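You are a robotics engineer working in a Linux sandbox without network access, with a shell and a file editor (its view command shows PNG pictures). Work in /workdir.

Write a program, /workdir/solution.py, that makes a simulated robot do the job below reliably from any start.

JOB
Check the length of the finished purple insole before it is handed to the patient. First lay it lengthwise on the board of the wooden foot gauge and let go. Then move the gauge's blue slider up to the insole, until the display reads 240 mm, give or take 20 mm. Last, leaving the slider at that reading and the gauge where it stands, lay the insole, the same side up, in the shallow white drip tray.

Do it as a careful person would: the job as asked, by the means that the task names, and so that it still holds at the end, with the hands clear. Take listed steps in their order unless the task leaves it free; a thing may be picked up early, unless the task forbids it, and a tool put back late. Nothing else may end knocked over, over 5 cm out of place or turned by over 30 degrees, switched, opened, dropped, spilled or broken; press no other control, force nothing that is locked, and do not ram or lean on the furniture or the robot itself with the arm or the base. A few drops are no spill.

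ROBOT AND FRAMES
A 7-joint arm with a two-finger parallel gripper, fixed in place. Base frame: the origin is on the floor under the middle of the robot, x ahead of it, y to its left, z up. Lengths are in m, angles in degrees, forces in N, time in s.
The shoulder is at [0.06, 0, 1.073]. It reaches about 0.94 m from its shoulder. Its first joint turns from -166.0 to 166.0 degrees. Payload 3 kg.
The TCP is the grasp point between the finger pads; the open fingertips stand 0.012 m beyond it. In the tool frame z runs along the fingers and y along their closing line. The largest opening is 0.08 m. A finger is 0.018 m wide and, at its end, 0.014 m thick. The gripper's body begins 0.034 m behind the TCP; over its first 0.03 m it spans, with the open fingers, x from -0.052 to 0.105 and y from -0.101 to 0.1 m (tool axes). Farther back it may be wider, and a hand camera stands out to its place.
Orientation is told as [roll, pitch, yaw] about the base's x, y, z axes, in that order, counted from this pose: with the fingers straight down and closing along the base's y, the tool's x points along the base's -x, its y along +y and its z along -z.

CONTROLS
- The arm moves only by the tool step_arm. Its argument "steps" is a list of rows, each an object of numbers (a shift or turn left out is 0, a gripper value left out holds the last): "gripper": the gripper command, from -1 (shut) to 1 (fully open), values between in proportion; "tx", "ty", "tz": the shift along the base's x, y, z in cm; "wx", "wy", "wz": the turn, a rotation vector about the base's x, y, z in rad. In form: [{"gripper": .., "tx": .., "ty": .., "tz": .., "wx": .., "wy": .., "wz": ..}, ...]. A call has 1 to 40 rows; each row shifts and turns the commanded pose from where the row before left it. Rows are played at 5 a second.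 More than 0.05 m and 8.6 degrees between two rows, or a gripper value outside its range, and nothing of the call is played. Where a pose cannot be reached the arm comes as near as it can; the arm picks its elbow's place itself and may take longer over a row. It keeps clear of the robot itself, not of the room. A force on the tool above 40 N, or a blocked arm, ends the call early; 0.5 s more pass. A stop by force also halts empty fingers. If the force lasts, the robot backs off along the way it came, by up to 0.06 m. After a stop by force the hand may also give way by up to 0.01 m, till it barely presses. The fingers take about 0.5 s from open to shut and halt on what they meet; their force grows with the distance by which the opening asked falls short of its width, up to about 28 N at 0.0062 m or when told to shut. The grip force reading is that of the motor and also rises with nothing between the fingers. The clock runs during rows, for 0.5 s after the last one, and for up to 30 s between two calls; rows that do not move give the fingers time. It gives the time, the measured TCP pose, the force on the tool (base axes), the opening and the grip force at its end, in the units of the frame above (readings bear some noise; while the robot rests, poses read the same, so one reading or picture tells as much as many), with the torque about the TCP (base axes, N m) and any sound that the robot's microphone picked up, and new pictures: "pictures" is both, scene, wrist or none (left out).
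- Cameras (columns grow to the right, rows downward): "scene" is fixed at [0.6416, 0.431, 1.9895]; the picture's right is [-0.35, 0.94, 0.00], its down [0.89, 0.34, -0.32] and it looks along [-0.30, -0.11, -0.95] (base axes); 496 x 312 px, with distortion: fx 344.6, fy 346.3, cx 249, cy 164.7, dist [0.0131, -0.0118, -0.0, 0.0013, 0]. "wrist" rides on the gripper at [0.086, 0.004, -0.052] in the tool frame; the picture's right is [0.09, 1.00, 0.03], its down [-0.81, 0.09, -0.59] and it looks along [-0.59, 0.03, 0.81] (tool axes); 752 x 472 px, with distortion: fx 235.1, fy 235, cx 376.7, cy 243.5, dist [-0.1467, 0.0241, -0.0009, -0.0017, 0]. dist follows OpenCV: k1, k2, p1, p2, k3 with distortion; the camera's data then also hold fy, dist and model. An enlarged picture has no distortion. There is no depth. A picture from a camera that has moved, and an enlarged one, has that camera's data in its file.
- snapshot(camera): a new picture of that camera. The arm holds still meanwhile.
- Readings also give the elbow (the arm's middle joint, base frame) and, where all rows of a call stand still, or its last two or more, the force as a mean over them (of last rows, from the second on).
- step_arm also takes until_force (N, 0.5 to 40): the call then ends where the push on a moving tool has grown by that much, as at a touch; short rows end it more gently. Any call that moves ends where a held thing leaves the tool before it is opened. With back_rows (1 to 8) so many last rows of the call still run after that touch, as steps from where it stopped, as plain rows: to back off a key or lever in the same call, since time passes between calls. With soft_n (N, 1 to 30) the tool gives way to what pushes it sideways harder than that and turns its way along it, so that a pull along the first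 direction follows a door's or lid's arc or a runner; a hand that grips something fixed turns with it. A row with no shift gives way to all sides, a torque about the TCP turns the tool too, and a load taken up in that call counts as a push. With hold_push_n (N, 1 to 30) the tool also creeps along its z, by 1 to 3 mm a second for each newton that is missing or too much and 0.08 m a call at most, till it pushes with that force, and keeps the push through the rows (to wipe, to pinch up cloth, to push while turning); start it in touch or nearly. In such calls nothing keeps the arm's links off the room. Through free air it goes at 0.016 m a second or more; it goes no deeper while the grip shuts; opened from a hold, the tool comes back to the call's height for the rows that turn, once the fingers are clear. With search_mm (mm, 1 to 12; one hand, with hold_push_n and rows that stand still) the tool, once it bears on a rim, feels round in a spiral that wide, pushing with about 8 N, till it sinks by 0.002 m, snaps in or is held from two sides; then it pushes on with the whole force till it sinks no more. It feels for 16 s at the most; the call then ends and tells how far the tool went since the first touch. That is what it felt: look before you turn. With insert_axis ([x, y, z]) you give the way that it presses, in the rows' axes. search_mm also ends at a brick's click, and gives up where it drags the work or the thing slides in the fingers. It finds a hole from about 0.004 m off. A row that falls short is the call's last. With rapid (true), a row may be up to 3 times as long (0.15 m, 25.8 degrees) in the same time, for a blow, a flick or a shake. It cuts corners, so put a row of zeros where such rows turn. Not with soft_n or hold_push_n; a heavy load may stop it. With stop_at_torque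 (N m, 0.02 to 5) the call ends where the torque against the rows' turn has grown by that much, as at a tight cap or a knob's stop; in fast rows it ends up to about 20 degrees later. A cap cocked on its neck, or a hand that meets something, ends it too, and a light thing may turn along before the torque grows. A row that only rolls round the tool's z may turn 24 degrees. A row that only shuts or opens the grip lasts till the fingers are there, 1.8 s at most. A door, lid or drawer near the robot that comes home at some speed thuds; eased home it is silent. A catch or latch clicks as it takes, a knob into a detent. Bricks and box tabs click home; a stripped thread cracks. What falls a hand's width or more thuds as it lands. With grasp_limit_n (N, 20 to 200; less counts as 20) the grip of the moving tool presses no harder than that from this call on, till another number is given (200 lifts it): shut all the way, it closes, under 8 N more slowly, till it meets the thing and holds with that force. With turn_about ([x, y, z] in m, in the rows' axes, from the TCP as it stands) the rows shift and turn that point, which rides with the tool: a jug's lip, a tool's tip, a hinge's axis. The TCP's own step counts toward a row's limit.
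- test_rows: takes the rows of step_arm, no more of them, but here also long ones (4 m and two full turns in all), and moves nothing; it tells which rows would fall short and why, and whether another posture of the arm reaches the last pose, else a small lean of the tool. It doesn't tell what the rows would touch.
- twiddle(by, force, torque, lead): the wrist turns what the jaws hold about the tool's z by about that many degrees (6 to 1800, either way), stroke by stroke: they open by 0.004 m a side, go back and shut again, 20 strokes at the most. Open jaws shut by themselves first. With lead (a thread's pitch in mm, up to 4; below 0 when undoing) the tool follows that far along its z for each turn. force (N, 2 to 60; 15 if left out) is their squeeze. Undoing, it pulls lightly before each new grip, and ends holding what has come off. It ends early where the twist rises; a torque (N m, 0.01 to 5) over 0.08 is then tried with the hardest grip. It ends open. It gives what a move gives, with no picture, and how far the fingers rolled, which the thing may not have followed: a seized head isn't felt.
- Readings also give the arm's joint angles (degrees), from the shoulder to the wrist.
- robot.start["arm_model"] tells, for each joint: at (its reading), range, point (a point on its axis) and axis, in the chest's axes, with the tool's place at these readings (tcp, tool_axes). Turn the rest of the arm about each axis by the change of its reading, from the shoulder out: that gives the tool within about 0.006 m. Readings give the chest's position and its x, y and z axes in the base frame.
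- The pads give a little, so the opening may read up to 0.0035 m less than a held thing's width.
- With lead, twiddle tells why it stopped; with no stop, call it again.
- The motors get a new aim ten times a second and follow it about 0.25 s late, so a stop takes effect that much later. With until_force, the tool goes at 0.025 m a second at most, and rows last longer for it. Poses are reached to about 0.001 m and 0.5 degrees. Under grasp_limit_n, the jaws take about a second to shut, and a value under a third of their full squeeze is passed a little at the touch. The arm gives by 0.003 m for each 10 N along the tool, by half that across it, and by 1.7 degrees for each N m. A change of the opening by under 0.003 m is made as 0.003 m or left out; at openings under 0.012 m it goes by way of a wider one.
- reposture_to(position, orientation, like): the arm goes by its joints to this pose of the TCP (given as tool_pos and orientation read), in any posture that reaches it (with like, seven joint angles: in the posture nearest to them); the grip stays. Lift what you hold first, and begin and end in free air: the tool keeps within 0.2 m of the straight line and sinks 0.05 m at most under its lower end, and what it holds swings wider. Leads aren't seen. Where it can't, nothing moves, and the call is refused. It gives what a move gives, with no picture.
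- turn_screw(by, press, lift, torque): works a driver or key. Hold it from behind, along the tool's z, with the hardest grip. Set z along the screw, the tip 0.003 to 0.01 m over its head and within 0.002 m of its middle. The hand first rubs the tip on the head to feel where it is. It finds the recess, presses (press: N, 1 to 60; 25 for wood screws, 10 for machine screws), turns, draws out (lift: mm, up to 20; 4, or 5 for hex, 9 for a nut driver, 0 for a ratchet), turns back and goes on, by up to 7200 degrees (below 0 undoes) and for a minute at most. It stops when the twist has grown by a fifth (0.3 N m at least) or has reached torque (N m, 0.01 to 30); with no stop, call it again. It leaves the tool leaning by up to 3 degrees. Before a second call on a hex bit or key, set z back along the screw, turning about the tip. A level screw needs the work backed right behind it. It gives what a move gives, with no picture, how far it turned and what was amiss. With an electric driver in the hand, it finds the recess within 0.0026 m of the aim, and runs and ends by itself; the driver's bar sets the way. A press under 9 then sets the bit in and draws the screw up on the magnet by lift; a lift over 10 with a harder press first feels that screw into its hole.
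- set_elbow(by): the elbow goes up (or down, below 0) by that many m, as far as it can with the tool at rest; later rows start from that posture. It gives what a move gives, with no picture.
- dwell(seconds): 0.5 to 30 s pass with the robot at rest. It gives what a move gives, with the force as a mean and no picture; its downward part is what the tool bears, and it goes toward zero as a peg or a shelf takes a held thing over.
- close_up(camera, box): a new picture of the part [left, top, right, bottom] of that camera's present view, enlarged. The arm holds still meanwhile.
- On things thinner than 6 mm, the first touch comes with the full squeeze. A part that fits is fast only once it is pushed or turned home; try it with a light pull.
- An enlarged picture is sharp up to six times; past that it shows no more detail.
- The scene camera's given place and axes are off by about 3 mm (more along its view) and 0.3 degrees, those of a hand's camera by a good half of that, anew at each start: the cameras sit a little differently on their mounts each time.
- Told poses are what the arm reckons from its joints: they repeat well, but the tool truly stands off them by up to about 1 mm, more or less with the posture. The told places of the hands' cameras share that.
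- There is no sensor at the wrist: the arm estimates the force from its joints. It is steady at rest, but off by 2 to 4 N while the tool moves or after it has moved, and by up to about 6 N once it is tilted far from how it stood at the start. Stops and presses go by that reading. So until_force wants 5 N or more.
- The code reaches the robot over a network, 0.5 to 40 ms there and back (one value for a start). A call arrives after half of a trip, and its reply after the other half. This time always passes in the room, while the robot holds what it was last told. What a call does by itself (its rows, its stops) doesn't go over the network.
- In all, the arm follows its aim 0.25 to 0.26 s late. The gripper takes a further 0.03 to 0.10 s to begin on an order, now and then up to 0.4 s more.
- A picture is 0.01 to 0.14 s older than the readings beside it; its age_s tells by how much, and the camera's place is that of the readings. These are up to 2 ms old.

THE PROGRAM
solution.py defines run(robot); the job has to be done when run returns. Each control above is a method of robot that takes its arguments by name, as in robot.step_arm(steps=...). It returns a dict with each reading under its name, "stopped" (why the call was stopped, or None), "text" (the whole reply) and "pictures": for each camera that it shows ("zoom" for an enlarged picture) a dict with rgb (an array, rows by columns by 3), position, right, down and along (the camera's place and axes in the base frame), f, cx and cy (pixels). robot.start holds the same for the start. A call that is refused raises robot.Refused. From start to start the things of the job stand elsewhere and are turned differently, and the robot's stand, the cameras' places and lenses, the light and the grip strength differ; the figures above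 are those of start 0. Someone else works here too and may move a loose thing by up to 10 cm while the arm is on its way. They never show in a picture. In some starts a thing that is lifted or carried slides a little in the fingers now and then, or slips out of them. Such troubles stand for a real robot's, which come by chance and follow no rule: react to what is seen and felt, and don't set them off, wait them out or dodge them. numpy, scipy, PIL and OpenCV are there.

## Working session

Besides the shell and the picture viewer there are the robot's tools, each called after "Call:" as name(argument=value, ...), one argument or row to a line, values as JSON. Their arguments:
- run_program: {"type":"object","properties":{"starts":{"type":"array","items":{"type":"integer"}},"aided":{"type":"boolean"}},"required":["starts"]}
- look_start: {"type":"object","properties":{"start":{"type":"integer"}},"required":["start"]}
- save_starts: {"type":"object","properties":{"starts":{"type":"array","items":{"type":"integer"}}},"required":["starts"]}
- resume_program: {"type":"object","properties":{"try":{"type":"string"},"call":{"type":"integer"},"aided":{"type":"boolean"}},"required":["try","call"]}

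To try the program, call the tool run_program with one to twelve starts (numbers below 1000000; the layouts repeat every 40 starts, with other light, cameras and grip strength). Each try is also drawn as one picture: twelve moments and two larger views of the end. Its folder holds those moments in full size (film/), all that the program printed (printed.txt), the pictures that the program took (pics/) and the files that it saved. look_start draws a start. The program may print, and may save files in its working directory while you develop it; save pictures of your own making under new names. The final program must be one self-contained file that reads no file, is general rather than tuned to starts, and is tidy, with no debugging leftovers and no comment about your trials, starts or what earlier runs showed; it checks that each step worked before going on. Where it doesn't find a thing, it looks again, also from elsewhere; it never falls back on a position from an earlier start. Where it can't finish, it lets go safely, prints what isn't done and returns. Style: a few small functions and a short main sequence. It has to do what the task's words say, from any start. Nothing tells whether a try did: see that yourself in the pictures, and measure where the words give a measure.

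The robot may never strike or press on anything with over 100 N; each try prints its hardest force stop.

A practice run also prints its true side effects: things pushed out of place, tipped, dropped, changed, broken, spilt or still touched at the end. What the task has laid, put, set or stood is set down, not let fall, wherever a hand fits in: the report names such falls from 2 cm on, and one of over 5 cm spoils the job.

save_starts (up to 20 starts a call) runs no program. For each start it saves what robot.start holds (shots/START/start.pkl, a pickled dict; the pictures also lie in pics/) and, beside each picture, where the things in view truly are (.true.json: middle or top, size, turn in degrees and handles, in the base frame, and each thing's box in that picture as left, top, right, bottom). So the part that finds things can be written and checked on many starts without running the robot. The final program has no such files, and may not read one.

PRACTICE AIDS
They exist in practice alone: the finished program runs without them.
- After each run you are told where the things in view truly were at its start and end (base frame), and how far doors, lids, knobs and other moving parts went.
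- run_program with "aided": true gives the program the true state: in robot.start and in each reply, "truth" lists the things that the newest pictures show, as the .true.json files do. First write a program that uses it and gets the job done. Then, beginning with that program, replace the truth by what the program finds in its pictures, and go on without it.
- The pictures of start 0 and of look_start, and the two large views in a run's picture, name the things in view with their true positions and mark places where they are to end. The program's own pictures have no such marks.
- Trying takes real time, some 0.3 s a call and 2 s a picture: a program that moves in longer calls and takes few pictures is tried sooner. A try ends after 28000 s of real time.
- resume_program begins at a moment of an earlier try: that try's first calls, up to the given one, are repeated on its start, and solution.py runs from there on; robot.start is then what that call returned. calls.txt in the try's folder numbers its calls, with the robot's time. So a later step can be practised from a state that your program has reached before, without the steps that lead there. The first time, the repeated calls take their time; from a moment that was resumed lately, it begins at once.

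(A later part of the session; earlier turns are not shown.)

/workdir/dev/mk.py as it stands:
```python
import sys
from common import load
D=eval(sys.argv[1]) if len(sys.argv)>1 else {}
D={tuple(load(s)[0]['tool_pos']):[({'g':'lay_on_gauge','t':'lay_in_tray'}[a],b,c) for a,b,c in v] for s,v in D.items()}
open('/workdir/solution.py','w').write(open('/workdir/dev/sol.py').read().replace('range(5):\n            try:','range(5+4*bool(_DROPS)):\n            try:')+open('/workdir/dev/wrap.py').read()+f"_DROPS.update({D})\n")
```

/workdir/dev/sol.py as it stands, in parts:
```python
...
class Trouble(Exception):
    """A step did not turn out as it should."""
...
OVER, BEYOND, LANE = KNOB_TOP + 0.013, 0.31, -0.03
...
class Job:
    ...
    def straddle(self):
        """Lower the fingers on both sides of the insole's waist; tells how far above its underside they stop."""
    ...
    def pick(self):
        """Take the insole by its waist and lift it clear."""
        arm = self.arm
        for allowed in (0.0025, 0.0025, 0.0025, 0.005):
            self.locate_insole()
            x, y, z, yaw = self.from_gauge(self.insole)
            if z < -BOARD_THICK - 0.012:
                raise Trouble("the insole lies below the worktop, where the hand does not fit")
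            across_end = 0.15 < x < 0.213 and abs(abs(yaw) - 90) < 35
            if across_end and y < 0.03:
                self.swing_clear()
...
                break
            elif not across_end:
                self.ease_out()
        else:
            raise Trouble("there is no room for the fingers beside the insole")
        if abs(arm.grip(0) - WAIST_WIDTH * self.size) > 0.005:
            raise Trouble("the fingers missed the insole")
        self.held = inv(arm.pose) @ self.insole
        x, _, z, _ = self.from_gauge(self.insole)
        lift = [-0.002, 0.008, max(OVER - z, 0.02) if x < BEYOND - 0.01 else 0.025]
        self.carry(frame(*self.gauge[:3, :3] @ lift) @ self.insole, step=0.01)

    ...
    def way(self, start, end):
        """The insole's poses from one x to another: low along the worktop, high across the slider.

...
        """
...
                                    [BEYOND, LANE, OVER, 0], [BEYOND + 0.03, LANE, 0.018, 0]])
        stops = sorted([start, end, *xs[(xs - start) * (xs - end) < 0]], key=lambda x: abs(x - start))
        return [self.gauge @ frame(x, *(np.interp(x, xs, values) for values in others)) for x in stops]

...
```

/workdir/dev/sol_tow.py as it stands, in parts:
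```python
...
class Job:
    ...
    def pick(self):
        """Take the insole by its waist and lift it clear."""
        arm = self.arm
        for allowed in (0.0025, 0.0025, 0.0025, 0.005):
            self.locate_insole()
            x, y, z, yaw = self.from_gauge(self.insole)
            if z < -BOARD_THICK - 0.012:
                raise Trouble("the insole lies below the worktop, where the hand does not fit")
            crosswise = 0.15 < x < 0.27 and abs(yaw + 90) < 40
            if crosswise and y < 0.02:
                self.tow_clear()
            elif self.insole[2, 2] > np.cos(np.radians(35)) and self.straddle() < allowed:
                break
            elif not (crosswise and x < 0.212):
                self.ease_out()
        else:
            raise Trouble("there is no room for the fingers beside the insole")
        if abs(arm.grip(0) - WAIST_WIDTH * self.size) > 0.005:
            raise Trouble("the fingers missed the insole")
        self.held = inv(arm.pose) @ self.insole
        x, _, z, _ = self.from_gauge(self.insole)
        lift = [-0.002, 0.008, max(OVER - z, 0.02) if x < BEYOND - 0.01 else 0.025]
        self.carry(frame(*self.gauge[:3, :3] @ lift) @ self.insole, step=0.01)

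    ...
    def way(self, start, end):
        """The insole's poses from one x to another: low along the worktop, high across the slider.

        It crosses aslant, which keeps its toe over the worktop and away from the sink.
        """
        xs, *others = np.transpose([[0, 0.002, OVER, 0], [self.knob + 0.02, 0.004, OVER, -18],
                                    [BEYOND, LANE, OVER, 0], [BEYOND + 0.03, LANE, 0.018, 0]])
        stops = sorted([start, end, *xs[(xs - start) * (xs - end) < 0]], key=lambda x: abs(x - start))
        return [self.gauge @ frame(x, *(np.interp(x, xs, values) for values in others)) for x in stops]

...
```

Call:
run_program(
  starts=[36,37,38,35,39,8],
  aided=true,
)

```text
start 36: the program ran to its end; ended at 410 s after 236 calls; force stops 0; side effects: none; picture: runs/029_start36/film.png
truly, at the start (base frame, m): finished insole middle [0.504, 0.336, 0.94], turned -48.0 degrees; foot gauge board top [0.318, 0.626, 0.945], turned -48.0 degrees; foot gauge slider middle [0.431, 0.512, 0.964], slid to 0.0 (shut 0.0, open 0.13); drip mat top [0.739, 0.202, 0.935], turned 39.0 degrees; drip tray middle [0.739, 0.202, 0.935], turned 39.0 degrees
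truly, at the end (base frame, m): finished insole middle [0.736, 0.206, 0.944], turned -117.0 degrees; foot gauge board top [0.317, 0.626, 0.945], turned -48.0 degrees; foot gauge slider middle [0.394, 0.552, 0.964], slid to 0.0545 (shut 0.0, open 0.13); drip mat top [0.739, 0.202, 0.935], turned 39.0 degrees; foot gauge middle [0.313, 0.608, 0.961], turned -48.0 degrees; air pump power switch middle [0.497, 0.726, 0.993], turned to -10.0 degrees (shut -10.0, open 10.0); air pump middle [0.463, 0.75, 0.968], turned -48.0 degrees; pot autoclave start button middle [0.175, 0.776, 0.971], slid to -0.0 (shut 0.0, open 0.003); air pump cord middle [0.545, 0.783, 0.942]; pot autoclave cord middle [0.452, 0.896, 0.984]; air pump plug middle [0.51, 0.918, 1.031], turned -48.0 degrees; pot autoclave middle [0.213, 0.93, 1.084], turned -44.0 degrees; hot tap middle [0.695, 0.627, 0.967], turned to 0.0 degrees (shut 0.0, open 120.0)
truly, parts that move: foot gauge slider slides from 0 (shut) to 130 (open) mm: 0 at the start, 0 to 54.6 on the way, 54.5 at the end; air pump power switch turns from -10 (shut) to 10 (open) degrees: -10 at the start, -10 to -10 on the way, -10 at the end; pot autoclave start button slides from 0 (shut) to 3 (open) mm: -0 at the start, -0 to -0 on the way, -0 at the end; hot tap turns from 0 (shut) to 120 (open) degrees: 0 at the start, 0 to 0 on the way, 0 at the end; pot autoclave lid turns from 0 (shut) to 95 (open) degrees: -0 at the start, -0 to -0 on the way, -0 at the end; cold tap turns from 0 (shut) to 120 (open) degrees: 0 at the start, 0 to 0 on the way, 0 at the end; drawer unit top drawer slides from 0 (shut) to 280 (open) mm: 0 at the start, 0 to 0 on the way, 0 at the end; towel dispenser cover turns from 0 (shut) to 92 (open) degrees: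 -0 at the start, -0 to -0 on the way, -0 at the end
Trouble: TEST DROP
Trouble: there is no room for the fingers beside the insole
Trouble: TEST DROP
Done: the gauge reads 237 mm and the insole lies in the tray.

start 37: the program ran to its end; ended at 343 s after 202 calls; force stops 1, the hardest at 40 N; side effects: none; picture: runs/029_start37/film.png
truly, at the start (base frame, m): finished insole middle [0.43, 0.242, 0.937], turned -46.0 degrees; foot gauge board top [0.233, 0.525, 0.942], turned -46.0 degrees; foot gauge slider middle [0.35, 0.415, 0.961], slid to 0.0 (shut 0.0, open 0.13); drip mat top [0.696, 0.122, 0.932], turned 44.0 degrees; foot gauge middle [0.229, 0.507, 0.958], turned -46.0 degrees
truly, at the end (base frame, m): finished insole middle [0.693, 0.127, 0.941], turned -112.0 degrees; foot gauge board top [0.232, 0.525, 0.942], turned -46.0 degrees; foot gauge slider middle [0.313, 0.451, 0.961], slid to 0.0515 (shut 0.0, open 0.13); drip mat top [0.696, 0.123, 0.932], turned 44.0 degrees; foot gauge middle [0.228, 0.507, 0.958], turned -46.0 degrees; air pump power switch middle [0.408, 0.631, 0.99], turned to -10.0 degrees (shut -10.0, open 10.0); air pump middle [0.373, 0.654, 0.965], turned -46.0 degrees; pot autoclave start button middle [0.085, 0.669, 0.968], slid to -0.0 (shut 0.0, open 0.003); pot autoclave latch middle [0.234, 0.719, 1.27], turned to 0.0 degrees (shut 0.0, open 90.0); air pump cord middle [0.454, 0.69, 0.939]; pot autoclave cord middle [0.357, 0.8, 0.981]; pot autoclave plug middle [0.414, 0.823, 1.129], turned -46.0 degrees; air pump plug middle [0.414, 0.823, 1.028], turned -46.0 degrees; pot autoclave middle [0.116, 0.824, 1.081], turned -42.0 degrees; hot tap middle [0.61, 0.54, 0.965], turned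 to 0.0 degrees (shut 0.0, open 120.0); pot autoclave lid middle [0.105, 0.834, 1.246], turned to -0.0 degrees (shut 0.0, open 95.0)
truly, parts that move: foot gauge slider slides from 0 (shut) to 130 (open) mm: 0 at the start, 0 to 51.6 on the way, 51.5 at the end; pot autoclave latch turns from 0 (shut) to 90 (open) degrees: 0 at the start, 0 to 0 on the way, 0 at the end; air pump power switch turns from -10 (shut) to 10 (open) degrees: -10 at the start, -10 to -10 on the way, -10 at the end; pot autoclave start button slides from 0 (shut) to 3 (open) mm: -0 at the start, -0 to -0 on the way, -0 at the end; pot autoclave lid turns from 0 (shut) to 95 (open) degrees: -0 at the start, -0 to -0 on the way, -0 at the end; pot autoclave vent knob turns from 0 (shut) to 90 (open) degrees: 0 at the start, 0 to 0 on the way, 0 at the end; hot tap turns from 0 (shut) to 120 (open) degrees: 0 at the start, 0 to 0 on the way, 0 at the end; cold tap turns from 0 (shut) to 120 (open) degrees: 0 at the start, 0 to 0 on the way, 0 at the end
Trouble: TEST DROP
Trouble: TEST DROP
Done: the gauge reads 239 mm and the insole lies in the tray.

start 38: the program ran to its end; ended at 380 s after 208 calls; force stops 0; side effects: made insole tipped; finished insole was let fall 4 cm into its place; picture: runs/029_start38/film.png
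truly, at the start (base frame, m): finished insole middle [0.474, 0.313, 0.943], turned -44.0 degrees; foot gauge board top [0.268, 0.589, 0.949], turned -44.0 degrees; foot gauge slider middle [0.389, 0.483, 0.967], slid to 0.0 (shut 0.0, open 0.13); drip mat top [0.746, 0.182, 0.939], turned 48.0 degrees; drip tray middle [0.746, 0.182, 0.939], turned 48.0 degrees; cotton jar lid middle [0.811, 0.4, 1.065], turned -44.0 degrees
truly, at the end (base frame, m): finished insole middle [0.432, 0.482, 0.968], turned -114.0 degrees; foot gauge board top [0.268, 0.589, 0.949], turned -44.0 degrees; foot gauge slider middle [0.386, 0.485, 0.967], slid to 0.004 (shut 0.0, open 0.13); drip mat top [0.746, 0.182, 0.939], turned 48.0 degrees; foot gauge middle [0.265, 0.571, 0.965], turned -44.0 degrees; air pump power switch middle [0.44, 0.701, 0.997], turned to -10.0 degrees (shut -10.0, open 10.0); air pump middle [0.405, 0.722, 0.971], turned -44.0 degrees; hot tap middle [0.644, 0.615, 0.971], turned to 0.0 degrees (shut 0.0, open 120.0)
truly, parts that move: foot gauge slider slides from 0 (shut) to 130 (open) mm: 0 at the start, 0 to 4 on the way, 4 at the end; pot autoclave latch turns from 0 (shut) to 90 (open) degrees: 0 at the start, 0 to 0 on the way, 0 at the end; air pump power switch turns from -10 (shut) to 10 (open) degrees: -10 at the start, -10 to -10 on the way, -10 at the end; pot autoclave start button slides from 0 (shut) to 3 (open) mm: -0 at the start, -0 to -0 on the way, -0 at the end; pot autoclave lid turns from 0 (shut) to 95 (open) degrees: -0 at the start, -0 to -0 on the way, -0 at the end; pot autoclave vent knob turns from 0 (shut) to 90 (open) degrees: 0 at the start, 0 to 0 on the way, 0 at the end; hot tap turns from 0 (shut) to 120 (open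) degrees: 0 at the start, 0 to 0 on the way, 0 at the end; cold tap turns from 0 (shut) to 120 (open) degrees: 0 at the start, 0 to 0 on the way, 0 at the end
Trouble: TEST DROP
Trouble: there is no room for the fingers beside the insole
Trouble: there is no room for the fingers beside the insole
Trouble: there is no room for the fingers beside the insole
Trouble: there is no room for the fingers beside the insole
Trouble: the insole is not seen
Trouble: the insole is not seen
Trouble: there is no room for the fingers beside the insole
Not done: laying the insole on the gauge, moving the slider up to the insole, laying the insole in the tray, leaving the slider at its reading

start 35: the program ran to its end; ended at 495 s after 301 calls; force stops 0; side effects: made insole tipped; picture: runs/029_start35/film.png
truly, at the start (base frame, m): finished insole middle [0.554, 0.205, 0.933], turned -36.0 degrees; foot gauge board top [0.316, 0.514, 0.939], turned -44.0 degrees; foot gauge slider middle [0.436, 0.407, 0.957], slid to 0.0 (shut 0.0, open 0.13); drip mat top [0.788, 0.122, 0.929], turned 46.0 degrees
truly, at the end (base frame, m): finished insole middle [0.474, 0.409, 0.952], turned -122.0 degrees; foot gauge board top [0.316, 0.514, 0.939], turned -44.0 degrees; foot gauge slider middle [0.398, 0.444, 0.957], slid to 0.0529 (shut 0.0, open 0.13); drip mat top [0.788, 0.122, 0.929], turned 46.0 degrees; foot gauge middle [0.312, 0.497, 0.955], turned -44.0 degrees; air pump power switch middle [0.488, 0.625, 0.987], turned to -10.0 degrees (shut -10.0, open 10.0); air pump middle [0.454, 0.647, 0.961], turned -44.0 degrees; air pump cord middle [0.533, 0.684, 0.935]; hot tap middle [0.692, 0.537, 0.961], turned to 0.0 degrees (shut 0.0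, open 120.0); pot autoclave latch middle [0.313, 0.708, 1.266], turned to 0.0 degrees (shut 0.0, open 90.0); pot autoclave start button middle [0.165, 0.656, 0.965], slid to -0.0 (shut 0.0, open 0.003); pot autoclave cord middle [0.434, 0.792, 0.977]; pot autoclave plug middle [0.49, 0.817, 1.125], turned -44.0 degrees; air pump plug middle [0.49, 0.817, 1.025], turned -44.0 degrees; cold tap middle [0.812, 0.42, 0.961], turned to 0.0 degrees (shut 0.0, open 120.0); pot autoclave middle [0.193, 0.811, 1.078], turned -40.0 degrees
truly, parts that move: foot gauge slider slides from 0 (shut) to 130 (open) mm: 0 at the start, 0 to 52.9 on the way, 52.9 at the end; pot autoclave latch turns from 0 (shut) to 90 (open) degrees: 0 at the start, 0 to 0 on the way, 0 at the end; air pump power switch turns from -10 (shut) to 10 (open) degrees: -10 at the start, -10 to -10 on the way, -10 at the end; pot autoclave start button slides from 0 (shut) to 3 (open) mm: -0 at the start, -0 to -0 on the way, -0 at the end; pot autoclave lid turns from 0 (shut) to 95 (open) degrees: -0 at the start, -0 to -0 on the way, -0 at the end; pot autoclave vent knob turns from 0 (shut) to 90 (open) degrees: 0 at the start, 0 to 0 on the way, 0 at the end; hot tap turns from 0 (shut) to 120 (open) degrees: 0 at the start, 0 to 0 on the way, 0 at the end; cold tap turns from 0 (shut) to 120 (open) degrees: 0 at the start, 0 to 0 on the way, 0 at the end
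Trouble: TEST DROP
Trouble: the fingers missed the insole
Trouble: TEST DROP
Trouble: there is no room for the fingers beside the insole
Trouble: there is no room for the fingers beside the insole
Trouble: there is no room for the fingers beside the insole
Trouble: there is no room for the fingers beside the insole
Trouble: there is no room for the fingers beside the insole
Trouble: there is no room for the fingers beside the insole
Trouble: there is no room for the fingers beside the insole
Not done: laying the insole in the tray, leaving the slider at its reading

start 39: the program ran to its end; ended at 550 s after 328 calls; force stops 0; side effects: none; picture: runs/029_start39/film.png
truly, at the start (base frame, m): finished insole middle [0.434, 0.206, 0.939], turned -42.0 degrees; foot gauge board top [0.22, 0.476, 0.945], turned -42.0 degrees; foot gauge slider middle [0.343, 0.373, 0.963], slid to 0.0 (shut 0.0, open 0.13); drip mat top [0.679, 0.111, 0.935], turned 38.0 degrees; foot gauge middle [0.217, 0.458, 0.961], turned -42.0 degrees; pot autoclave latch middle [0.21, 0.669, 1.273], turned to 0.0 degrees (shut 0.0, open 90.0); air pump power switch middle [0.388, 0.593, 0.993], turned to -10.0 degrees (shut -10.0, open 10.0); pot autoclave start button middle [0.063, 0.611, 0.971], slid to -0.0 (shut 0.0, open 0.003); air pump middle [0.352, 0.613, 0.967], turned -42.0 degrees
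truly, at the end (base frame, m): finished insole middle [0.371, 0.359, 0.956], turned -113.0 degrees; foot gauge board top [0.213, 0.478, 0.945], turned -42.0 degrees; foot gauge slider middle [0.299, 0.41, 0.963], slid to 0.0512 (shut 0.0, open 0.13); drip mat top [0.679, 0.111, 0.935], turned 38.0 degrees; foot gauge middle [0.21, 0.46, 0.961], turned -42.0 degrees; air pump power switch middle [0.388, 0.593, 0.993], turned to -10.0 degrees (shut -10.0, open 10.0); air pump middle [0.352, 0.613, 0.967], turned -42.0 degrees; pot autoclave start button middle [0.063, 0.611, 0.971], slid to -0.0 (shut 0.0, open 0.003); hot tap middle [0.595, 0.513, 0.967], turned to 0.0 degrees (shut 0.0, open 120.0); air pump cord middle [0.43, 0.654, 0.941]; pot autoclave latch middle [0.21, 0.669, 1.273], turned to 0.0 degrees (shut 0.0, open 90.0)
truly, parts that move: foot gauge slider slides from 0 (shut) to 130 (open) mm: 0 at the start, 0 to 51.2 on the way, 51.2 at the end; pot autoclave latch turns from 0 (shut) to 90 (open) degrees: 0 at the start, 0 to 0 on the way, 0 at the end; air pump power switch turns from -10 (shut) to 10 (open) degrees: -10 at the start, -10 to -10 on the way, -10 at the end; pot autoclave start button slides from 0 (shut) to 3 (open) mm: -0 at the start, -0 to -0 on the way, -0 at the end; pot autoclave lid turns from 0 (shut) to 95 (open) degrees: -0 at the start, -0 to -0 on the way, -0 at the end; hot tap turns from 0 (shut) to 120 (open) degrees: 0 at the start, 0 to 0 on the way, 0 at the end; cold tap turns from 0 (shut) to 120 (open) degrees: 0 at the start, 0 to 0 on the way, 0 at the end; drawer unit top drawer slides from 0 (shut) to 280 (open) mm: 0 at the start, 0 to 0 on the way, 0 at the end
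Trouble: TEST DROP
Trouble: TEST DROP
Trouble: stopped in row 5: the held thing left the tool; the commanded pose is now the measured one
Trouble: there is no room for the fingers beside the insole
Trouble: there is no room for the fingers beside the insole
Trouble: there is no room for the fingers beside the insole
Trouble: there is no room for the fingers beside the insole
Trouble: there is no room for the fingers beside the insole
Trouble: there is no room for the fingers beside the insole
Not done: laying the insole in the tray, leaving the slider at its reading

start 8: the program ran to its end; ended at 888 s after 447 calls; force stops 1, the hardest at 40 N; side effects: none; picture: runs/029_start8/film.png
truly, at the start (base frame, m): finished insole middle [0.317, 0.306, 0.934], turned 140.0 degrees; foot gauge board top [0.114, 0.558, 0.94], turned -40.0 degrees; foot gauge slider middle [0.242, 0.461, 0.958], slid to 0.0 (shut 0.0, open 0.13); drip mat top [0.615, 0.204, 0.93], turned 50.0 degrees; drip tray middle [0.615, 0.204, 0.93], turned 50.0 degrees; cotton jar lid middle [0.668, 0.407, 1.056], turned -40.0 degrees; cotton jar middle [0.668, 0.407, 0.997], turned -40.0 degrees; towel dispenser cover middle [0.714, 0.406, 1.398], turned to -0.0 degrees (shut 0.0, open 92.0)
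truly, at the end (base frame, m): finished insole middle [0.268, 0.462, 0.953], turned -100.0 degrees; foot gauge board top [0.114, 0.559, 0.94], turned -40.0 degrees; foot gauge slider middle [0.2, 0.496, 0.958], slid to 0.0543 (shut 0.0, open 0.13); drip mat top [0.615, 0.204, 0.93], turned 50.0 degrees; foot gauge middle [0.112, 0.541, 0.956], turned -40.0 degrees; air pump middle [0.241, 0.701, 0.962], turned -40.0 degrees; hot tap middle [0.488, 0.611, 0.962], turned to 0.0 degrees (shut 0.0, open 120.0); air pump cord middle [0.317, 0.745, 0.936]; cold tap middle [0.616, 0.504, 0.962], turned to 0.0 degrees (shut 0.0, open 120.0); pot autoclave start button middle [-0.048, 0.688, 0.966], slid to -0.0 (shut 0.0, open 0.003); drip tray middle [0.615, 0.204, 0.93], turned 50.0 degrees; cotton jar lid middle [0.668, 0.407, 1.056], turned -40.0 degrees
truly, parts that move: foot gauge slider slides from 0 (shut) to 130 (open) mm: 0 at the start, 0 to 54.3 on the way, 54.3 at the end; towel dispenser cover turns from 0 (shut) to 92 (open) degrees: -0 at the start, -0 to -0 on the way, -0 at the end; hot tap turns from 0 (shut) to 120 (open) degrees: 0 at the start, 0 to 0 on the way, 0 at the end; air pump power switch turns from -10 (shut) to 10 (open) degrees: -10 at the start, -10 to -10 on the way, -10 at the end; pot autoclave start button slides from 0 (shut) to 3 (open) mm: -0 at the start, -0 to -0 on the way, -0 at the end; pot autoclave lid turns from 0 (shut) to 95 (open) degrees: -0 at the start, -0 to -0 on the way, -0 at the end; cold tap turns from 0 (shut) to 120 (open) degrees: 0 at the start, 0 to 0 on the way, 0 at the end; drawer unit top drawer slides from 0 (shut) to 280 (open) mm: 0 at the start, 0 to 0 on the way, 0 at the end
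Trouble: stopped in row 3: the held thing left the tool; the commanded pose is now the measured one
Trouble: TEST DROP
Trouble: there is no room for the fingers beside the insole
Trouble: TEST DROP
Trouble: there is no room for the fingers beside the insole
Trouble: there is no room for the fingers beside the insole
Trouble: there is no room for the fingers beside the insole
Trouble: there is no room for the fingers beside the insole
Trouble: there is no room for the fingers beside the insole
Trouble: there is no room for the fingers beside the insole
Trouble: there is no room for the fingers beside the insole
Not done: laying the insole in the tray, leaving the slider at its reading
```

```bash
cd /workdir && dev/st 029 | grep -v "^straddle" | uniq -w 22
```

```text
--029_start35
ease_out  [386.1 -55.3 -14.7 8.2] tilt 0 read 290.0
PRINT Trouble: TEST DROP
ease_out  [223.6 8.4 -3.7 -81.8] tilt 9 read 289.0
ease_out  [238.1 -13.8 -4.7 -81.8] tilt 7 read 288.2
ease_out  [252.7 -34.5 -6.7 -80.8] tilt 7 read 288.8
PRINT Trouble: the fingers missed the insole
ease_out  [244. -48.5 -8.7 -82.8] tilt 7 read 288.8
PRINT Trouble: TEST DROP
swing_clear  [183.5 26.6 3.3 -86.8] tilt 29 read 237.1
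PRINT Trouble: there is no room for the fingers beside the insole
PRINT Not done: laying the insole in the tray, leaving the slider at its re
--029_start36
ease_out  [339.7 -57.2 -13.7 -0.2] tilt 0 read 290.0
PRINT Trouble: TEST DROP
swing_clear  [204.1 10.6 -0.7 -87.2] tilt 1 read 287.8
ease_out  [222.8 19.3 -0.7 -68.2] tilt 2 read 286.5
ease_out  [238.1 -4. -3.7 -67.2] tilt 7 read 286.1
ease_out  [243.4 -11.6 -3.7 -66.2] tilt 7 read 286.2
PRINT Trouble: there is no room for the fingers beside the insole
ease_out  [251.8 -24.6 -5.7 -66.2] tilt 7 read 285.3
PRINT Trouble: TEST DROP
PRINT Done: the gauge reads 237 mm and the insole lies in the tray.
--029_start37
ease_out  [340.2 -56.3 -13.7 -0.2] tilt 0 read 290.0
PRINT Trouble: TEST DROP
swing_clear  [199.5 -8.7 13.3 -81.2] tilt 51 read 288.2
swing_clear  [206.5 -0.1 11.3 -73.2] tilt 30 read 287.2
   *** #74 limit at 40 N
PRINT Trouble: TEST DROP
ease_out  [220.1 -16.2 2.3 -69.2] tilt 12 read 285.5
PRINT Done: the gauge reads 239 mm and the insole lies in the tray.
--029_start38
ease_out  [339.9 -55.5 -14.7 -0. ] tilt 0 read 290.0
PRINT Trouble: TEST DROP
swing_clear  [196.1 10. 10.3 -79. ] tilt 54 read 287.4
swing_clear  [192.9 33.4 10.3 -71. ] tilt 53 read 286.0
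ease_out  [191.6 36.2 10.3 -71. ] tilt 53 read 286.0
PRINT Trouble: there is no room for the fingers beside the insole
swing_clear  [191.6 36.2 10.3 -71. ] tilt 53 read 286.0
ease_out  [191.6 36.2 10.3 -71. ] tilt 53 read 286.0
PRINT Trouble: there is no room for the fingers beside the insole
swing_clear  [191.6 36.2 10.3 -71. ] tilt 53 read 286.0
PRINT Trouble: there is no room for the fingers beside the insole
swing_clear  [192.3 36.9 10.3 -70. ] tilt 53 read 286.0
ease_out  [192.3 36.9 10.3 -70. ] tilt 53 read 286.0
PRINT Trouble: there is no room for the fingers beside the insole
swing_clear  [192.3 36.9 10.3 -70. ] tilt 53 read 286.0
ease_out  [192.3 36.9 10.3 -70. ] tilt 53 read 286.0
PRINT Trouble: the insole is not seen
ease_out  [192.3 36.9 10.3 -70. ] tilt 53 read 286.0
PRINT Trouble: the insole is not seen
swing_clear  [192.3 36.9 10.3 -70. ] tilt 53 read 286.0
ease_out  [192.3 36.9 10.3 -70. ] tilt 53 read 286.0
PRINT Trouble: there is no room for the fingers beside the insole
PRINT Not done: laying the insole on the gauge, moving the slider up to the
--029_start39
ease_out  [340.2 -54.6 -14.7 0.5] tilt 0 read 290.0
PRINT Trouble: TEST DROP
PRINT Trouble: stopped in row 5: the held thing left the tool; the commande
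swing_clear  [172.6 14.4 4.3 -56.5] tilt 10 read 238.8
swing_clear  [175.4 14.2 4.3 -56.5] tilt 10 read 238.8
swing_clear  [176.1 13.5 4.3 -56.5] tilt 10 read 238.8
swing_clear  [176.8 12.8 3.3 -57.5] tilt 10 read 238.8
PRINT Trouble: there is no room for the fingers beside the insole
swing_clear  [178.2 12.7 3.3 -57.5] tilt 9 read 238.8
swing_clear  [178.9 12. 3.3 -57.5] tilt 9 read 238.8
swing_clear  [180.3 11.9 3.3 -58.5] tilt 9 read 238.8
PRINT Trouble: there is no room for the fingers beside the insole
swing_clear  [181.7 11.8 3.3 -59.5] tilt 9 read 238.8
swing_clear  [182.5 12.5 3.3 -59.5] tilt 9 read 238.8
swing_clear  [183.1 11.8 2.3 -59.5] tilt 9 read 238.8
swing_clear  [183.9 12.5 3.3 -60.5] tilt 9 read 238.8
PRINT Trouble: there is no room for the fingers beside the insole
swing_clear  [185.3 12.4 2.3 -60.5] tilt 9 read 238.8
swing_clear  [186.7 12.3 2.3 -61.5] tilt 9 read 238.8
swing_clear  [187.4 13. 2.3 -62.5] tilt 9 read 238.8
PRINT Trouble: there is no room for the fingers beside the insole
swing_clear  [189.6 13.6 3.3 -63.5] tilt 12 read 238.8
swing_clear  [191.7 14.2 2.3 -64.5] tilt 11 read 238.8
swing_clear  [191.1 15. 2.3 -66.5] tilt 11 read 238.8
PRINT Trouble: there is no room for the fingers beside the insole
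swing_clear  [191.1 15. 2.3 -67.5] tilt 11 read 238.8
swing_clear  [190.4 15.7 2.3 -69.5] tilt 11 read 238.8
PRINT Trouble: there is no room for the fingers beside the insole
PRINT Not done: laying the insole in the tray, leaving the slider at its re
--029_start8
PRINT Trouble: stopped in row 3: the held thing left the tool; the commande
ease_out  [ 316.8 -54.3 -14.7 -179.1] tilt 0 read 290.0
PRINT Trouble: TEST DROP
swing_clear  [202.7 -3.7 2.3 -87.1] tilt 14 read 287.9
ease_out  [228.5 7.5 -2.7 -66.1] tilt 9 read 287.8
ease_out  [239.8 -9.2 -4.7 -67.1] tilt 7 read 284.7
PRINT Trouble: there is no room for the fingers beside the insole
ease_out  [248.7 -21.3 -5.7 -67.1] tilt 7 read 285.3
   *** #195 limit at 40 N
PRINT Trouble: TEST DROP
swing_clear  [178.3 25.4 4.3 -61.1] tilt 11 read 235.7
PRINT Trouble: there is no room for the fingers beside the insole
swing_clear  [178.3 25.4 4.3 -61.1] tilt 11 read 235.7
swing_clear  [179.7 25.3 4.3 -60.1] tilt 11 read 235.7
PRINT Trouble: there is no room for the fingers beside the insole
swing_clear  [179.7 25.3 4.3 -60.1] tilt 11 read 235.7
PRINT Trouble: there is no room for the fingers beside the insole
swing_clear  [179.7 25.3 4.3 -60.1] tilt 11 read 235.7
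PRINT Trouble: there is no room for the fingers beside the insole
swing_clear  [179.7 25.3 4.3 -60.1] tilt 11 read 235.7
PRINT Trouble: there is no room for the fingers beside the insole
swing_clear  [179.7 25.3 4.3 -60.1] tilt 11 read 235.7
PRINT Trouble: there is no room for the fingers beside the insole
swing_clear  [179.7 25.3 4.3 -60.1] tilt 11 read 235.7
PRINT Trouble: there is no room for the fingers beside the insole
PRINT Not done: laying the insole in the tray, leaving the slider at its re
```

```bash
cd /workdir/dev && python - <<'EOF'
s=open('sol.py').read()
def rep(a,b):
    global s
    assert s.count(a)==1,a
    s=s.replace(a,b)
rep('''        It crosses aslant, which keeps its toe over the worktop and away from the sink.
        """
        xs, *others = np.transpose([[0, 0.002, OVER, 0], [self.knob + 0.02, 0.004, OVER, -18],
''','''        Toward the gauge, whose open slider is next to the sink, it crosses aslant, its toe away from the sink.
        """
        xs, *others = np.transpose([[0, 0.002, OVER, 0], [self.knob + 0.02, 0.004, OVER, -18 * (end < start)],
''')
rep('''            elif self.insole[2, 2] > np.cos(np.radians(35)) and self.straddle() < allowed:
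                break
''','''            elif self.insole[2, 2] < np.cos(np.radians(35)):
                raise Trouble("the insole stands on its edge")
            elif self.straddle() < allowed:
                break
''')
open('sol.py','w').write(s)
EOF
diff sol_v025.py sol.py; python mk.py "{36:[('t',0,128)],37:[('t',0,160)],38:[('t',0,172)],35:[('t',0,134)],39:[('t',0,150)],8:[('t',0,141)]}"
```

```text
327a328,331
>     @property
>     def jolted(self):
>         return "passed its limit" in (self.now["stopped"] or "")
> 
353c357
<             if norm((self.pose - before)[:3, 3]) < 0.001:
---
>             if self.jolted or norm((self.pose - before)[:3, 3]) < 0.001:
508,511c512,514
<         if not arm.touch(spot @ frame(z=TIP - 0.002)):
<             raise Trouble("the insole is not felt")
<         pressed = frame(z=-0.002) @ arm.pose
<         arm.move(pressed, frame(*self.gauge[:3, :3] @ shift) @ pressed, step=0.002)
---
>         if arm.touch(spot @ frame(z=TIP - 0.002)) and not arm.jolted:
>             pressed = frame(z=-0.002) @ arm.pose
>             arm.play([pressed, frame(*self.gauge[:3, :3] @ shift) @ pressed], 0.002)
513a517,528
>     def swing_clear(self):
>         """Push an insole that is propped across the gauge's end away by its edge, in front of the board."""
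>         arm = self.arm
>         x, y, _ = place(inv(self.gauge) @ self.insole, self.shape).T
>         edge = x[y < y.min() + 0.07].min()
>         beside = self.gauge @ frame(edge - 0.025, -BOARD_HALF - 0.014, 0.001 - BOARD_THICK, 90)
>         arm.grip(0)
>         arm.move(*(beside @ frame(z=height) @ GRASP for height in (0.1, 0.035)))
>         if not arm.touch(beside @ GRASP):
>             arm.touch(beside @ frame(y=-0.08) @ GRASP, step=0.003)
>         arm.rise(0.1)
> 
535c550,551
<             if self.from_gauge(self.insole)[2] < -BOARD_THICK - 0.012:
---
>             x, y, z, yaw = self.from_gauge(self.insole)
>             if z < -BOARD_THICK - 0.012:
537c553,558
<             if self.insole[2, 2] > np.cos(np.radians(35)) and self.straddle() < allowed:
---
>             across_end = 0.15 < x < 0.213 and abs(abs(yaw) - 90) < 35
>             if across_end and y < 0.03:
>                 self.swing_clear()
>             elif self.insole[2, 2] < np.cos(np.radians(35)):
>                 raise Trouble("the insole stands on its edge")
>             elif self.straddle() < allowed:
539c560,561
<             self.ease_out()
---
>             elif not across_end:
>                 self.ease_out()
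562,564c584,589
<         """The insole's poses from one x to another: low along the worktop, high across the slider."""
<         xs, ys, zs = np.transpose([[0, 0.002, OVER], [self.knob + 0.025, 0.005, OVER],
<                                    [BEYOND, LANE, OVER], [BEYOND + 0.03, LANE, 0.018]])
---
>         """The insole's poses from one x to another: low along the worktop, high across the slider.
> 
>         Toward the gauge, whose open slider is next to the sink, it crosses aslant, its toe away from the sink.
>         """
>         xs, *others = np.transpose([[0, 0.002, OVER, 0], [self.knob + 0.02, 0.004, OVER, -18 * (end < start)],
>                                     [BEYOND, LANE, OVER, 0], [BEYOND + 0.03, LANE, 0.018, 0]])
566c591
<         return [self.gauge @ frame(x, np.interp(x, xs, ys), np.interp(x, xs, zs)) for x in stops]
---
>         return [self.gauge @ frame(x, *(np.interp(x, xs, values) for values in others)) for x in stops]
628,629c653,654
<         y = self.from_gauge(way[0])[1]
<         self.carry(*(gauge @ frame(x, y, z + 0.005, turn) for turn in np.linspace((yaw - 90) % 360 - 270, 0, 3)))
---
>         _, y, _, aslant = self.from_gauge(way[0])
>         self.carry(*(gauge @ frame(x, y, z + 0.005, turn) for turn in np.linspace((yaw - 90) % 360 - 270, aslant, 3)))
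```

Call:
run_program(
  starts=[36,37,38,35,39,8],
  aided=true,
)

```text
start 36: the program ran to its end; ended at 320 s after 180 calls; force stops 0; side effects: none; picture: runs/030_start36/film.png
truly, at the start (base frame, m): finished insole middle [0.504, 0.336, 0.94], turned -48.0 degrees; foot gauge board top [0.318, 0.626, 0.945], turned -48.0 degrees; foot gauge slider middle [0.431, 0.512, 0.964], slid to 0.0 (shut 0.0, open 0.13); drip mat top [0.739, 0.202, 0.935], turned 39.0 degrees; drip tray middle [0.739, 0.202, 0.935], turned 39.0 degrees
truly, at the end (base frame, m): finished insole middle [0.736, 0.207, 0.944], turned -118.0 degrees; foot gauge board top [0.317, 0.626, 0.945], turned -48.0 degrees; foot gauge slider middle [0.393, 0.552, 0.964], slid to 0.0553 (shut 0.0, open 0.13); drip mat top [0.739, 0.202, 0.935], turned 39.0 degrees; foot gauge middle [0.313, 0.609, 0.961], turned -48.0 degrees; air pump power switch middle [0.497, 0.726, 0.993], turned to -10.0 degrees (shut -10.0, open 10.0); air pump middle [0.463, 0.75, 0.968], turned -48.0 degrees; pot autoclave start button middle [0.175, 0.776, 0.971], slid to -0.0 (shut 0.0, open 0.003); air pump cord middle [0.545, 0.783, 0.942]; pot autoclave cord middle [0.452, 0.896, 0.984]; air pump plug middle [0.51, 0.918, 1.031], turned -48.0 degrees; pot autoclave middle [0.213, 0.93, 1.084], turned -44.0 degrees; hot tap middle [0.695, 0.627, 0.967], turned to 0.0 degrees (shut 0.0, open 120.0)
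truly, parts that move: foot gauge slider slides from 0 (shut) to 130 (open) mm: 0 at the start, 0 to 55.3 on the way, 55.3 at the end; air pump power switch turns from -10 (shut) to 10 (open) degrees: -10 at the start, -10 to -10 on the way, -10 at the end; pot autoclave start button slides from 0 (shut) to 3 (open) mm: -0 at the start, -0 to -0 on the way, -0 at the end; hot tap turns from 0 (shut) to 120 (open) degrees: 0 at the start, 0 to 0 on the way, 0 at the end; pot autoclave lid turns from 0 (shut) to 95 (open) degrees: -0 at the start, -0 to -0 on the way, -0 at the end; cold tap turns from 0 (shut) to 120 (open) degrees: 0 at the start, 0 to 0 on the way, 0 at the end; drawer unit top drawer slides from 0 (shut) to 280 (open) mm: 0 at the start, 0 to 0 on the way, 0 at the end; towel dispenser cover turns from 0 (shut) to 92 (open) degrees: -0 at the start, -0 to -0 on the way, -0 at the end
Trouble: TEST DROP
Trouble: stopped in row 2: the held thing left the tool; the commanded pose is now the measured one
Done: the gauge reads 236 mm and the insole lies in the tray.

start 37: the program ran to its end; ended at 677 s after 406 calls; force stops 0; side effects: made insole was dropped, not set down; picture: runs/030_start37/film.png
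truly, at the start (base frame, m): finished insole middle [0.43, 0.242, 0.937], turned -46.0 degrees; foot gauge board top [0.233, 0.525, 0.942], turned -46.0 degrees; foot gauge slider middle [0.35, 0.415, 0.961], slid to 0.0 (shut 0.0, open 0.13); drip mat top [0.696, 0.122, 0.932], turned 44.0 degrees; foot gauge middle [0.229, 0.507, 0.958], turned -46.0 degrees
truly, at the end (base frame, m): finished insole middle [0.419, 0.466, 0.954], turned -103.0 degrees; foot gauge board top [0.233, 0.525, 0.942], turned -46.0 degrees; foot gauge slider middle [0.314, 0.452, 0.961], slid to 0.0517 (shut 0.0, open 0.13); drip mat top [0.696, 0.122, 0.932], turned 44.0 degrees; air pump power switch middle [0.408, 0.631, 0.99], turned to -10.0 degrees (shut -10.0, open 10.0); air pump middle [0.373, 0.654, 0.965], turned -46.0 degrees; hot tap middle [0.61, 0.54, 0.965], turned to 0.0 degrees (shut 0.0, open 120.0); air pump cord middle [0.454, 0.69, 0.939]; foot gauge middle [0.229, 0.507, 0.958], turned -46.0 degrees; air pump plug middle [0.414, 0.823, 1.028], turned -46.0 degrees; pot autoclave cord middle [0.357, 0.8, 0.981]; pot autoclave plug middle [0.414, 0.823, 1.129], turned -46.0 degrees; cold tap middle [0.726, 0.42, 0.965], turned to 0.0 degrees (shut 0.0, open 120.0); pot autoclave latch middle [0.234, 0.719, 1.27], turned to 0.0 degrees (shut 0.0, open 90.0); cotton jar lid middle [0.769, 0.319, 1.059], turned -46.0 degrees; cotton jar middle [0.769, 0.319, 1.0], turned -46.0 degrees
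truly, parts that move: foot gauge slider slides from 0 (shut) to 130 (open) mm: 0 at the start, 0 to 51.7 on the way, 51.7 at the end; pot autoclave latch turns from 0 (shut) to 90 (open) degrees: 0 at the start, 0 to 0 on the way, 0 at the end; air pump power switch turns from -10 (shut) to 10 (open) degrees: -10 at the start, -10 to -10 on the way, -10 at the end; pot autoclave start button slides from 0 (shut) to 3 (open) mm: -0 at the start, -0 to -0 on the way, -0 at the end; pot autoclave lid turns from 0 (shut) to 95 (open) degrees: -0 at the start, -0 to -0 on the way, -0 at the end; pot autoclave vent knob turns from 0 (shut) to 90 (open) degrees: 0 at the start, 0 to 0 on the way, 0 at the end; hot tap turns from 0 (shut) to 120 (open) degrees: 0 at the start, 0 to 0 on the way, 0 at the end; cold tap turns from 0 (shut) to 120 (open) degrees: 0 at the start, 0 to 0 on the way, 0 at the end
Trouble: TEST DROP
Trouble: there is no room for the fingers beside the insole
Trouble: there is no room for the fingers beside the insole
Trouble: there is no room for the fingers beside the insole
Trouble: there is no room for the fingers beside the insole
Trouble: there is no room for the fingers beside the insole
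Trouble: there is no room for the fingers beside the insole
Trouble: there is no room for the fingers beside the insole
Not done: laying the insole in the tray, leaving the slider at its reading

start 38: the program ran to its end; ended at 283 s after 164 calls; force stops 1, the hardest at 40 N; side effects: none; picture: runs/030_start38/film.png
truly, at the start (base frame, m): finished insole middle [0.474, 0.313, 0.943], turned -44.0 degrees; foot gauge board top [0.268, 0.589, 0.949], turned -44.0 degrees; foot gauge slider middle [0.389, 0.483, 0.967], slid to 0.0 (shut 0.0, open 0.13); drip mat top [0.746, 0.182, 0.939], turned 48.0 degrees; drip tray middle [0.746, 0.182, 0.939], turned 48.0 degrees; cotton jar lid middle [0.811, 0.4, 1.065], turned -44.0 degrees
truly, at the end (base frame, m): finished insole middle [0.743, 0.185, 0.947], turned -108.0 degrees; foot gauge board top [0.268, 0.589, 0.949], turned -44.0 degrees; foot gauge slider middle [0.35, 0.52, 0.967], slid to 0.0537 (shut 0.0, open 0.13); drip mat top [0.746, 0.181, 0.939], turned 48.0 degrees; foot gauge middle [0.265, 0.571, 0.965], turned -44.0 degrees; air pump power switch middle [0.44, 0.701, 0.997], turned to -10.0 degrees (shut -10.0, open 10.0); air pump middle [0.405, 0.722, 0.971], turned -44.0 degrees; pot autoclave start button middle [0.116, 0.729, 0.975], slid to -0.0 (shut 0.0, open 0.003); pot autoclave latch middle [0.264, 0.783, 1.277], turned to 0.0 degrees (shut 0.0, open 90.0); air pump cord middle [0.484, 0.761, 0.945]; pot autoclave cord middle [0.383, 0.868, 0.987]; pot autoclave plug middle [0.44, 0.893, 1.135], turned -44.0 degrees; air pump plug middle [0.44, 0.893, 1.035], turned -44.0 degrees; pot autoclave middle [0.142, 0.885, 1.088], turned -40.0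 degrees; hot tap middle [0.644, 0.615, 0.971], turned to 0.0 degrees (shut 0.0, open 120.0); pot autoclave lid middle [0.13, 0.894, 1.252], turned to -0.0 degrees (shut 0.0, open 95.0)
truly, parts that move: foot gauge slider slides from 0 (shut) to 130 (open) mm: 0 at the start, 0 to 53.7 on the way, 53.7 at the end; pot autoclave latch turns from 0 (shut) to 90 (open) degrees: 0 at the start, 0 to 0 on the way, 0 at the end; air pump power switch turns from -10 (shut) to 10 (open) degrees: -10 at the start, -10 to -10 on the way, -10 at the end; pot autoclave start button slides from 0 (shut) to 3 (open) mm: -0 at the start, -0 to -0 on the way, -0 at the end; pot autoclave lid turns from 0 (shut) to 95 (open) degrees: -0 at the start, -0 to -0 on the way, -0 at the end; pot autoclave vent knob turns from 0 (shut) to 90 (open) degrees: 0 at the start, 0 to 0 on the way, 0 at the end; hot tap turns from 0 (shut) to 120 (open) degrees: 0 at the start, 0 to 0 on the way, 0 at the end; cold tap turns from 0 (shut) to 120 (open) degrees: 0 at the start, 0 to 0 on the way, 0 at the end
Trouble: TEST DROP
Done: the gauge reads 237 mm and the insole lies in the tray.

start 35: the program ran to its end; ended at 251 s after 145 calls; force stops 1, the hardest at 40 N; side effects: none; picture: runs/030_start35/film.png
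truly, at the start (base frame, m): finished insole middle [0.554, 0.205, 0.933], turned -36.0 degrees; foot gauge board top [0.316, 0.514, 0.939], turned -44.0 degrees; foot gauge slider middle [0.436, 0.407, 0.957], slid to 0.0 (shut 0.0, open 0.13); drip mat top [0.788, 0.122, 0.929], turned 46.0 degrees
truly, at the end (base frame, m): finished insole middle [0.788, 0.125, 0.937], turned -112.0 degrees; foot gauge board top [0.316, 0.514, 0.939], turned -44.0 degrees; foot gauge slider middle [0.401, 0.441, 0.957], slid to 0.0489 (shut 0.0, open 0.13); drip mat top [0.792, 0.121, 0.929], turned 45.0 degrees; foot gauge middle [0.313, 0.497, 0.955], turned -44.0 degrees; air pump power switch middle [0.488, 0.625, 0.987], turned to -10.0 degrees (shut -10.0, open 10.0); air pump middle [0.454, 0.647, 0.961], turned -44.0 degrees; pot autoclave start button middle [0.165, 0.656, 0.965], slid to -0.0 (shut 0.0, open 0.003); pot autoclave latch middle [0.313, 0.708, 1.266], turned to 0.0 degrees (shut 0.0, open 90.0); air pump cord middle [0.533, 0.684, 0.935]; pot autoclave cord middle [0.434, 0.792, 0.977]; pot autoclave plug middle [0.49, 0.817, 1.125], turned -44.0 degrees; air pump plug middle [0.49, 0.817, 1.025], turned -44.0 degrees; pot autoclave middle [0.193, 0.811, 1.078], turned -40.0 degrees; hot tap middle [0.692, 0.537, 0.961], turned to 0.0 degrees (shut 0.0, open 120.0); pot autoclave lid middle [0.181, 0.82, 1.242], turned to -0.0 degrees (shut 0.0, open 95.0)
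truly, parts that move: foot gauge slider slides from 0 (shut) to 130 (open) mm: 0 at the start, 0 to 51.4 on the way, 48.9 at the end; pot autoclave latch turns from 0 (shut) to 90 (open) degrees: 0 at the start, 0 to 0 on the way, 0 at the end; air pump power switch turns from -10 (shut) to 10 (open) degrees: -10 at the start, -10 to -10 on the way, -10 at the end; pot autoclave start button slides from 0 (shut) to 3 (open) mm: -0 at the start, -0 to -0 on the way, -0 at the end; pot autoclave lid turns from 0 (shut) to 95 (open) degrees: -0 at the start, -0 to -0 on the way, -0 at the end; pot autoclave vent knob turns from 0 (shut) to 90 (open) degrees: 0 at the start, 0 to 0 on the way, 0 at the end; hot tap turns from 0 (shut) to 120 (open) degrees: 0 at the start, 0 to 0 on the way, 0 at the end; cold tap turns from 0 (shut) to 120 (open) degrees: 0 at the start, 0 to 0 on the way, 0 at the end
Trouble: stopped in row 2: the force on the tool passed its limit at 40 N (the readings are from after the stop); the commanded pose is now the measured one
Trouble: TEST DROP
Done: the gauge reads 242 mm and the insole lies in the tray.

start 39: the program ran to its end; ended at 233 s after 144 calls; force stops 0; side effects: made insole was dropped, not set down; picture: runs/030_start39/film.png
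truly, at the start (base frame, m): finished insole middle [0.434, 0.206, 0.939], turned -42.0 degrees; foot gauge board top [0.22, 0.476, 0.945], turned -42.0 degrees; foot gauge slider middle [0.343, 0.373, 0.963], slid to 0.0 (shut 0.0, open 0.13); drip mat top [0.679, 0.111, 0.935], turned 38.0 degrees; foot gauge middle [0.217, 0.458, 0.961], turned -42.0 degrees; pot autoclave latch middle [0.21, 0.669, 1.273], turned to 0.0 degrees (shut 0.0, open 90.0); air pump power switch middle [0.388, 0.593, 0.993], turned to -10.0 degrees (shut -10.0, open 10.0); pot autoclave start button middle [0.063, 0.611, 0.971], slid to -0.0 (shut 0.0, open 0.003); air pump middle [0.352, 0.613, 0.967], turned -42.0 degrees
truly, at the end (base frame, m): finished insole middle [0.511, 0.349, 0.895], turned -45.0 degrees; foot gauge board top [0.219, 0.475, 0.945], turned -42.0 degrees; foot gauge slider middle [0.306, 0.405, 0.963], slid to 0.0495 (shut 0.0, open 0.13); drip mat top [0.679, 0.111, 0.935], turned 38.0 degrees; air pump power switch middle [0.388, 0.593, 0.993], turned to -10.0 degrees (shut -10.0, open 10.0); hot tap middle [0.595, 0.513, 0.967], turned to 0.0 degrees (shut 0.0, open 120.0); foot gauge middle [0.216, 0.457, 0.961], turned -42.0 degrees; air pump middle [0.352, 0.613, 0.967], turned -42.0 degrees; cold tap middle [0.719, 0.401, 0.967], turned to 0.0 degrees (shut 0.0, open 120.0); air pump cord middle [0.43, 0.654, 0.941]; cotton jar lid middle [0.768, 0.303, 1.061], turned -42.0 degrees; cotton jar middle [0.768, 0.303, 1.002], turned -42.0 degrees; drip tray middle [0.679, 0.111, 0.935], turned 38.0 degrees; pot autoclave latch middle [0.21, 0.669, 1.273], turned to 0.0 degrees (shut 0.0, open 90.0); pot autoclave plug middle [0.382, 0.785, 1.131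], turned -42.0 degrees; pot autoclave cord middle [0.327, 0.758, 0.983]
truly, parts that move: foot gauge slider slides from 0 (shut) to 130 (open) mm: 0 at the start, 0 to 49.6 on the way, 49.5 at the end; pot autoclave latch turns from 0 (shut) to 90 (open) degrees: 0 at the start, 0 to 0 on the way, 0 at the end; air pump power switch turns from -10 (shut) to 10 (open) degrees: -10 at the start, -10 to -10 on the way, -10 at the end; pot autoclave start button slides from 0 (shut) to 3 (open) mm: -0 at the start, -0 to -0 on the way, -0 at the end; pot autoclave lid turns from 0 (shut) to 95 (open) degrees: -0 at the start, -0 to -0 on the way, -0 at the end; hot tap turns from 0 (shut) to 120 (open) degrees: 0 at the start, 0 to 0 on the way, 0 at the end; cold tap turns from 0 (shut) to 120 (open) degrees: 0 at the start, 0 to 0 on the way, 0 at the end; drawer unit top drawer slides from 0 (shut) to 280 (open) mm: 0 at the start, 0 to 0 on the way, 0 at the end
Trouble: TEST DROP
Trouble: the insole has been moved
Trouble: the insole lies below the worktop, where the hand does not fit
Trouble: the insole lies below the worktop, where the hand does not fit
Trouble: the insole lies below the worktop, where the hand does not fit
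Trouble: the insole lies below the worktop, where the hand does not fit
Trouble: the insole lies below the worktop, where the hand does not fit
Trouble: the insole lies below the worktop, where the hand does not fit
Not done: laying the insole in the tray, leaving the slider at its reading

start 8: the program ran to its end; ended at 419 s after 236 calls; force stops 0; side effects: none; picture: runs/030_start8/film.png
truly, at the start (base frame, m): finished insole middle [0.317, 0.306, 0.934], turned 140.0 degrees; foot gauge board top [0.114, 0.558, 0.94], turned -40.0 degrees; foot gauge slider middle [0.242, 0.461, 0.958], slid to 0.0 (shut 0.0, open 0.13); drip mat top [0.615, 0.204, 0.93], turned 50.0 degrees; drip tray middle [0.615, 0.204, 0.93], turned 50.0 degrees; cotton jar lid middle [0.668, 0.407, 1.056], turned -40.0 degrees; cotton jar middle [0.668, 0.407, 0.997], turned -40.0 degrees; towel dispenser cover middle [0.714, 0.406, 1.398], turned to -0.0 degrees (shut 0.0, open 92.0)
truly, at the end (base frame, m): finished insole middle [0.612, 0.207, 0.938], turned -107.0 degrees; foot gauge board top [0.114, 0.559, 0.94], turned -40.0 degrees; foot gauge slider middle [0.201, 0.495, 0.958], slid to 0.0535 (shut 0.0, open 0.13); drip mat top [0.616, 0.204, 0.93], turned 50.0 degrees; foot gauge middle [0.112, 0.541, 0.956], turned -40.0 degrees; air pump power switch middle [0.277, 0.682, 0.988], turned to -10.0 degrees (shut -10.0, open 10.0); air pump middle [0.241, 0.701, 0.962], turned -40.0 degrees; pot autoclave start button middle [-0.048, 0.688, 0.966], slid to -0.0 (shut 0.0, open 0.003); air pump cord middle [0.317, 0.745, 0.936]; pot autoclave cord middle [0.21, 0.845, 0.978]; air pump plug middle [0.264, 0.874, 1.026], turned -40.0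 degrees; pot autoclave middle [-0.032, 0.845, 1.079], turned -36.0 degrees
truly, parts that move: foot gauge slider slides from 0 (shut) to 130 (open) mm: 0 at the start, 0 to 53.5 on the way, 53.5 at the end; towel dispenser cover turns from 0 (shut) to 92 (open) degrees: -0 at the start, -0 to -0 on the way, -0 at the end; hot tap turns from 0 (shut) to 120 (open) degrees: 0 at the start, 0 to 0 on the way, 0 at the end; air pump power switch turns from -10 (shut) to 10 (open) degrees: -10 at the start, -10 to -10 on the way, -10 at the end; pot autoclave start button slides from 0 (shut) to 3 (open) mm: -0 at the start, -0 to -0 on the way, -0 at the end; pot autoclave lid turns from 0 (shut) to 95 (open) degrees: -0 at the start, -0 to -0 on the way, -0 at the end; cold tap turns from 0 (shut) to 120 (open) degrees: 0 at the start, 0 to 0 on the way, 0 at the end; drawer unit top drawer slides from 0 (shut) to 280 (open) mm: 0 at the start, 0 to 0 on the way, 0 at the end
Trouble: TEST DROP
Trouble: there is no room for the fingers beside the insole
Done: the gauge reads 237 mm and the insole lies in the tray.
```

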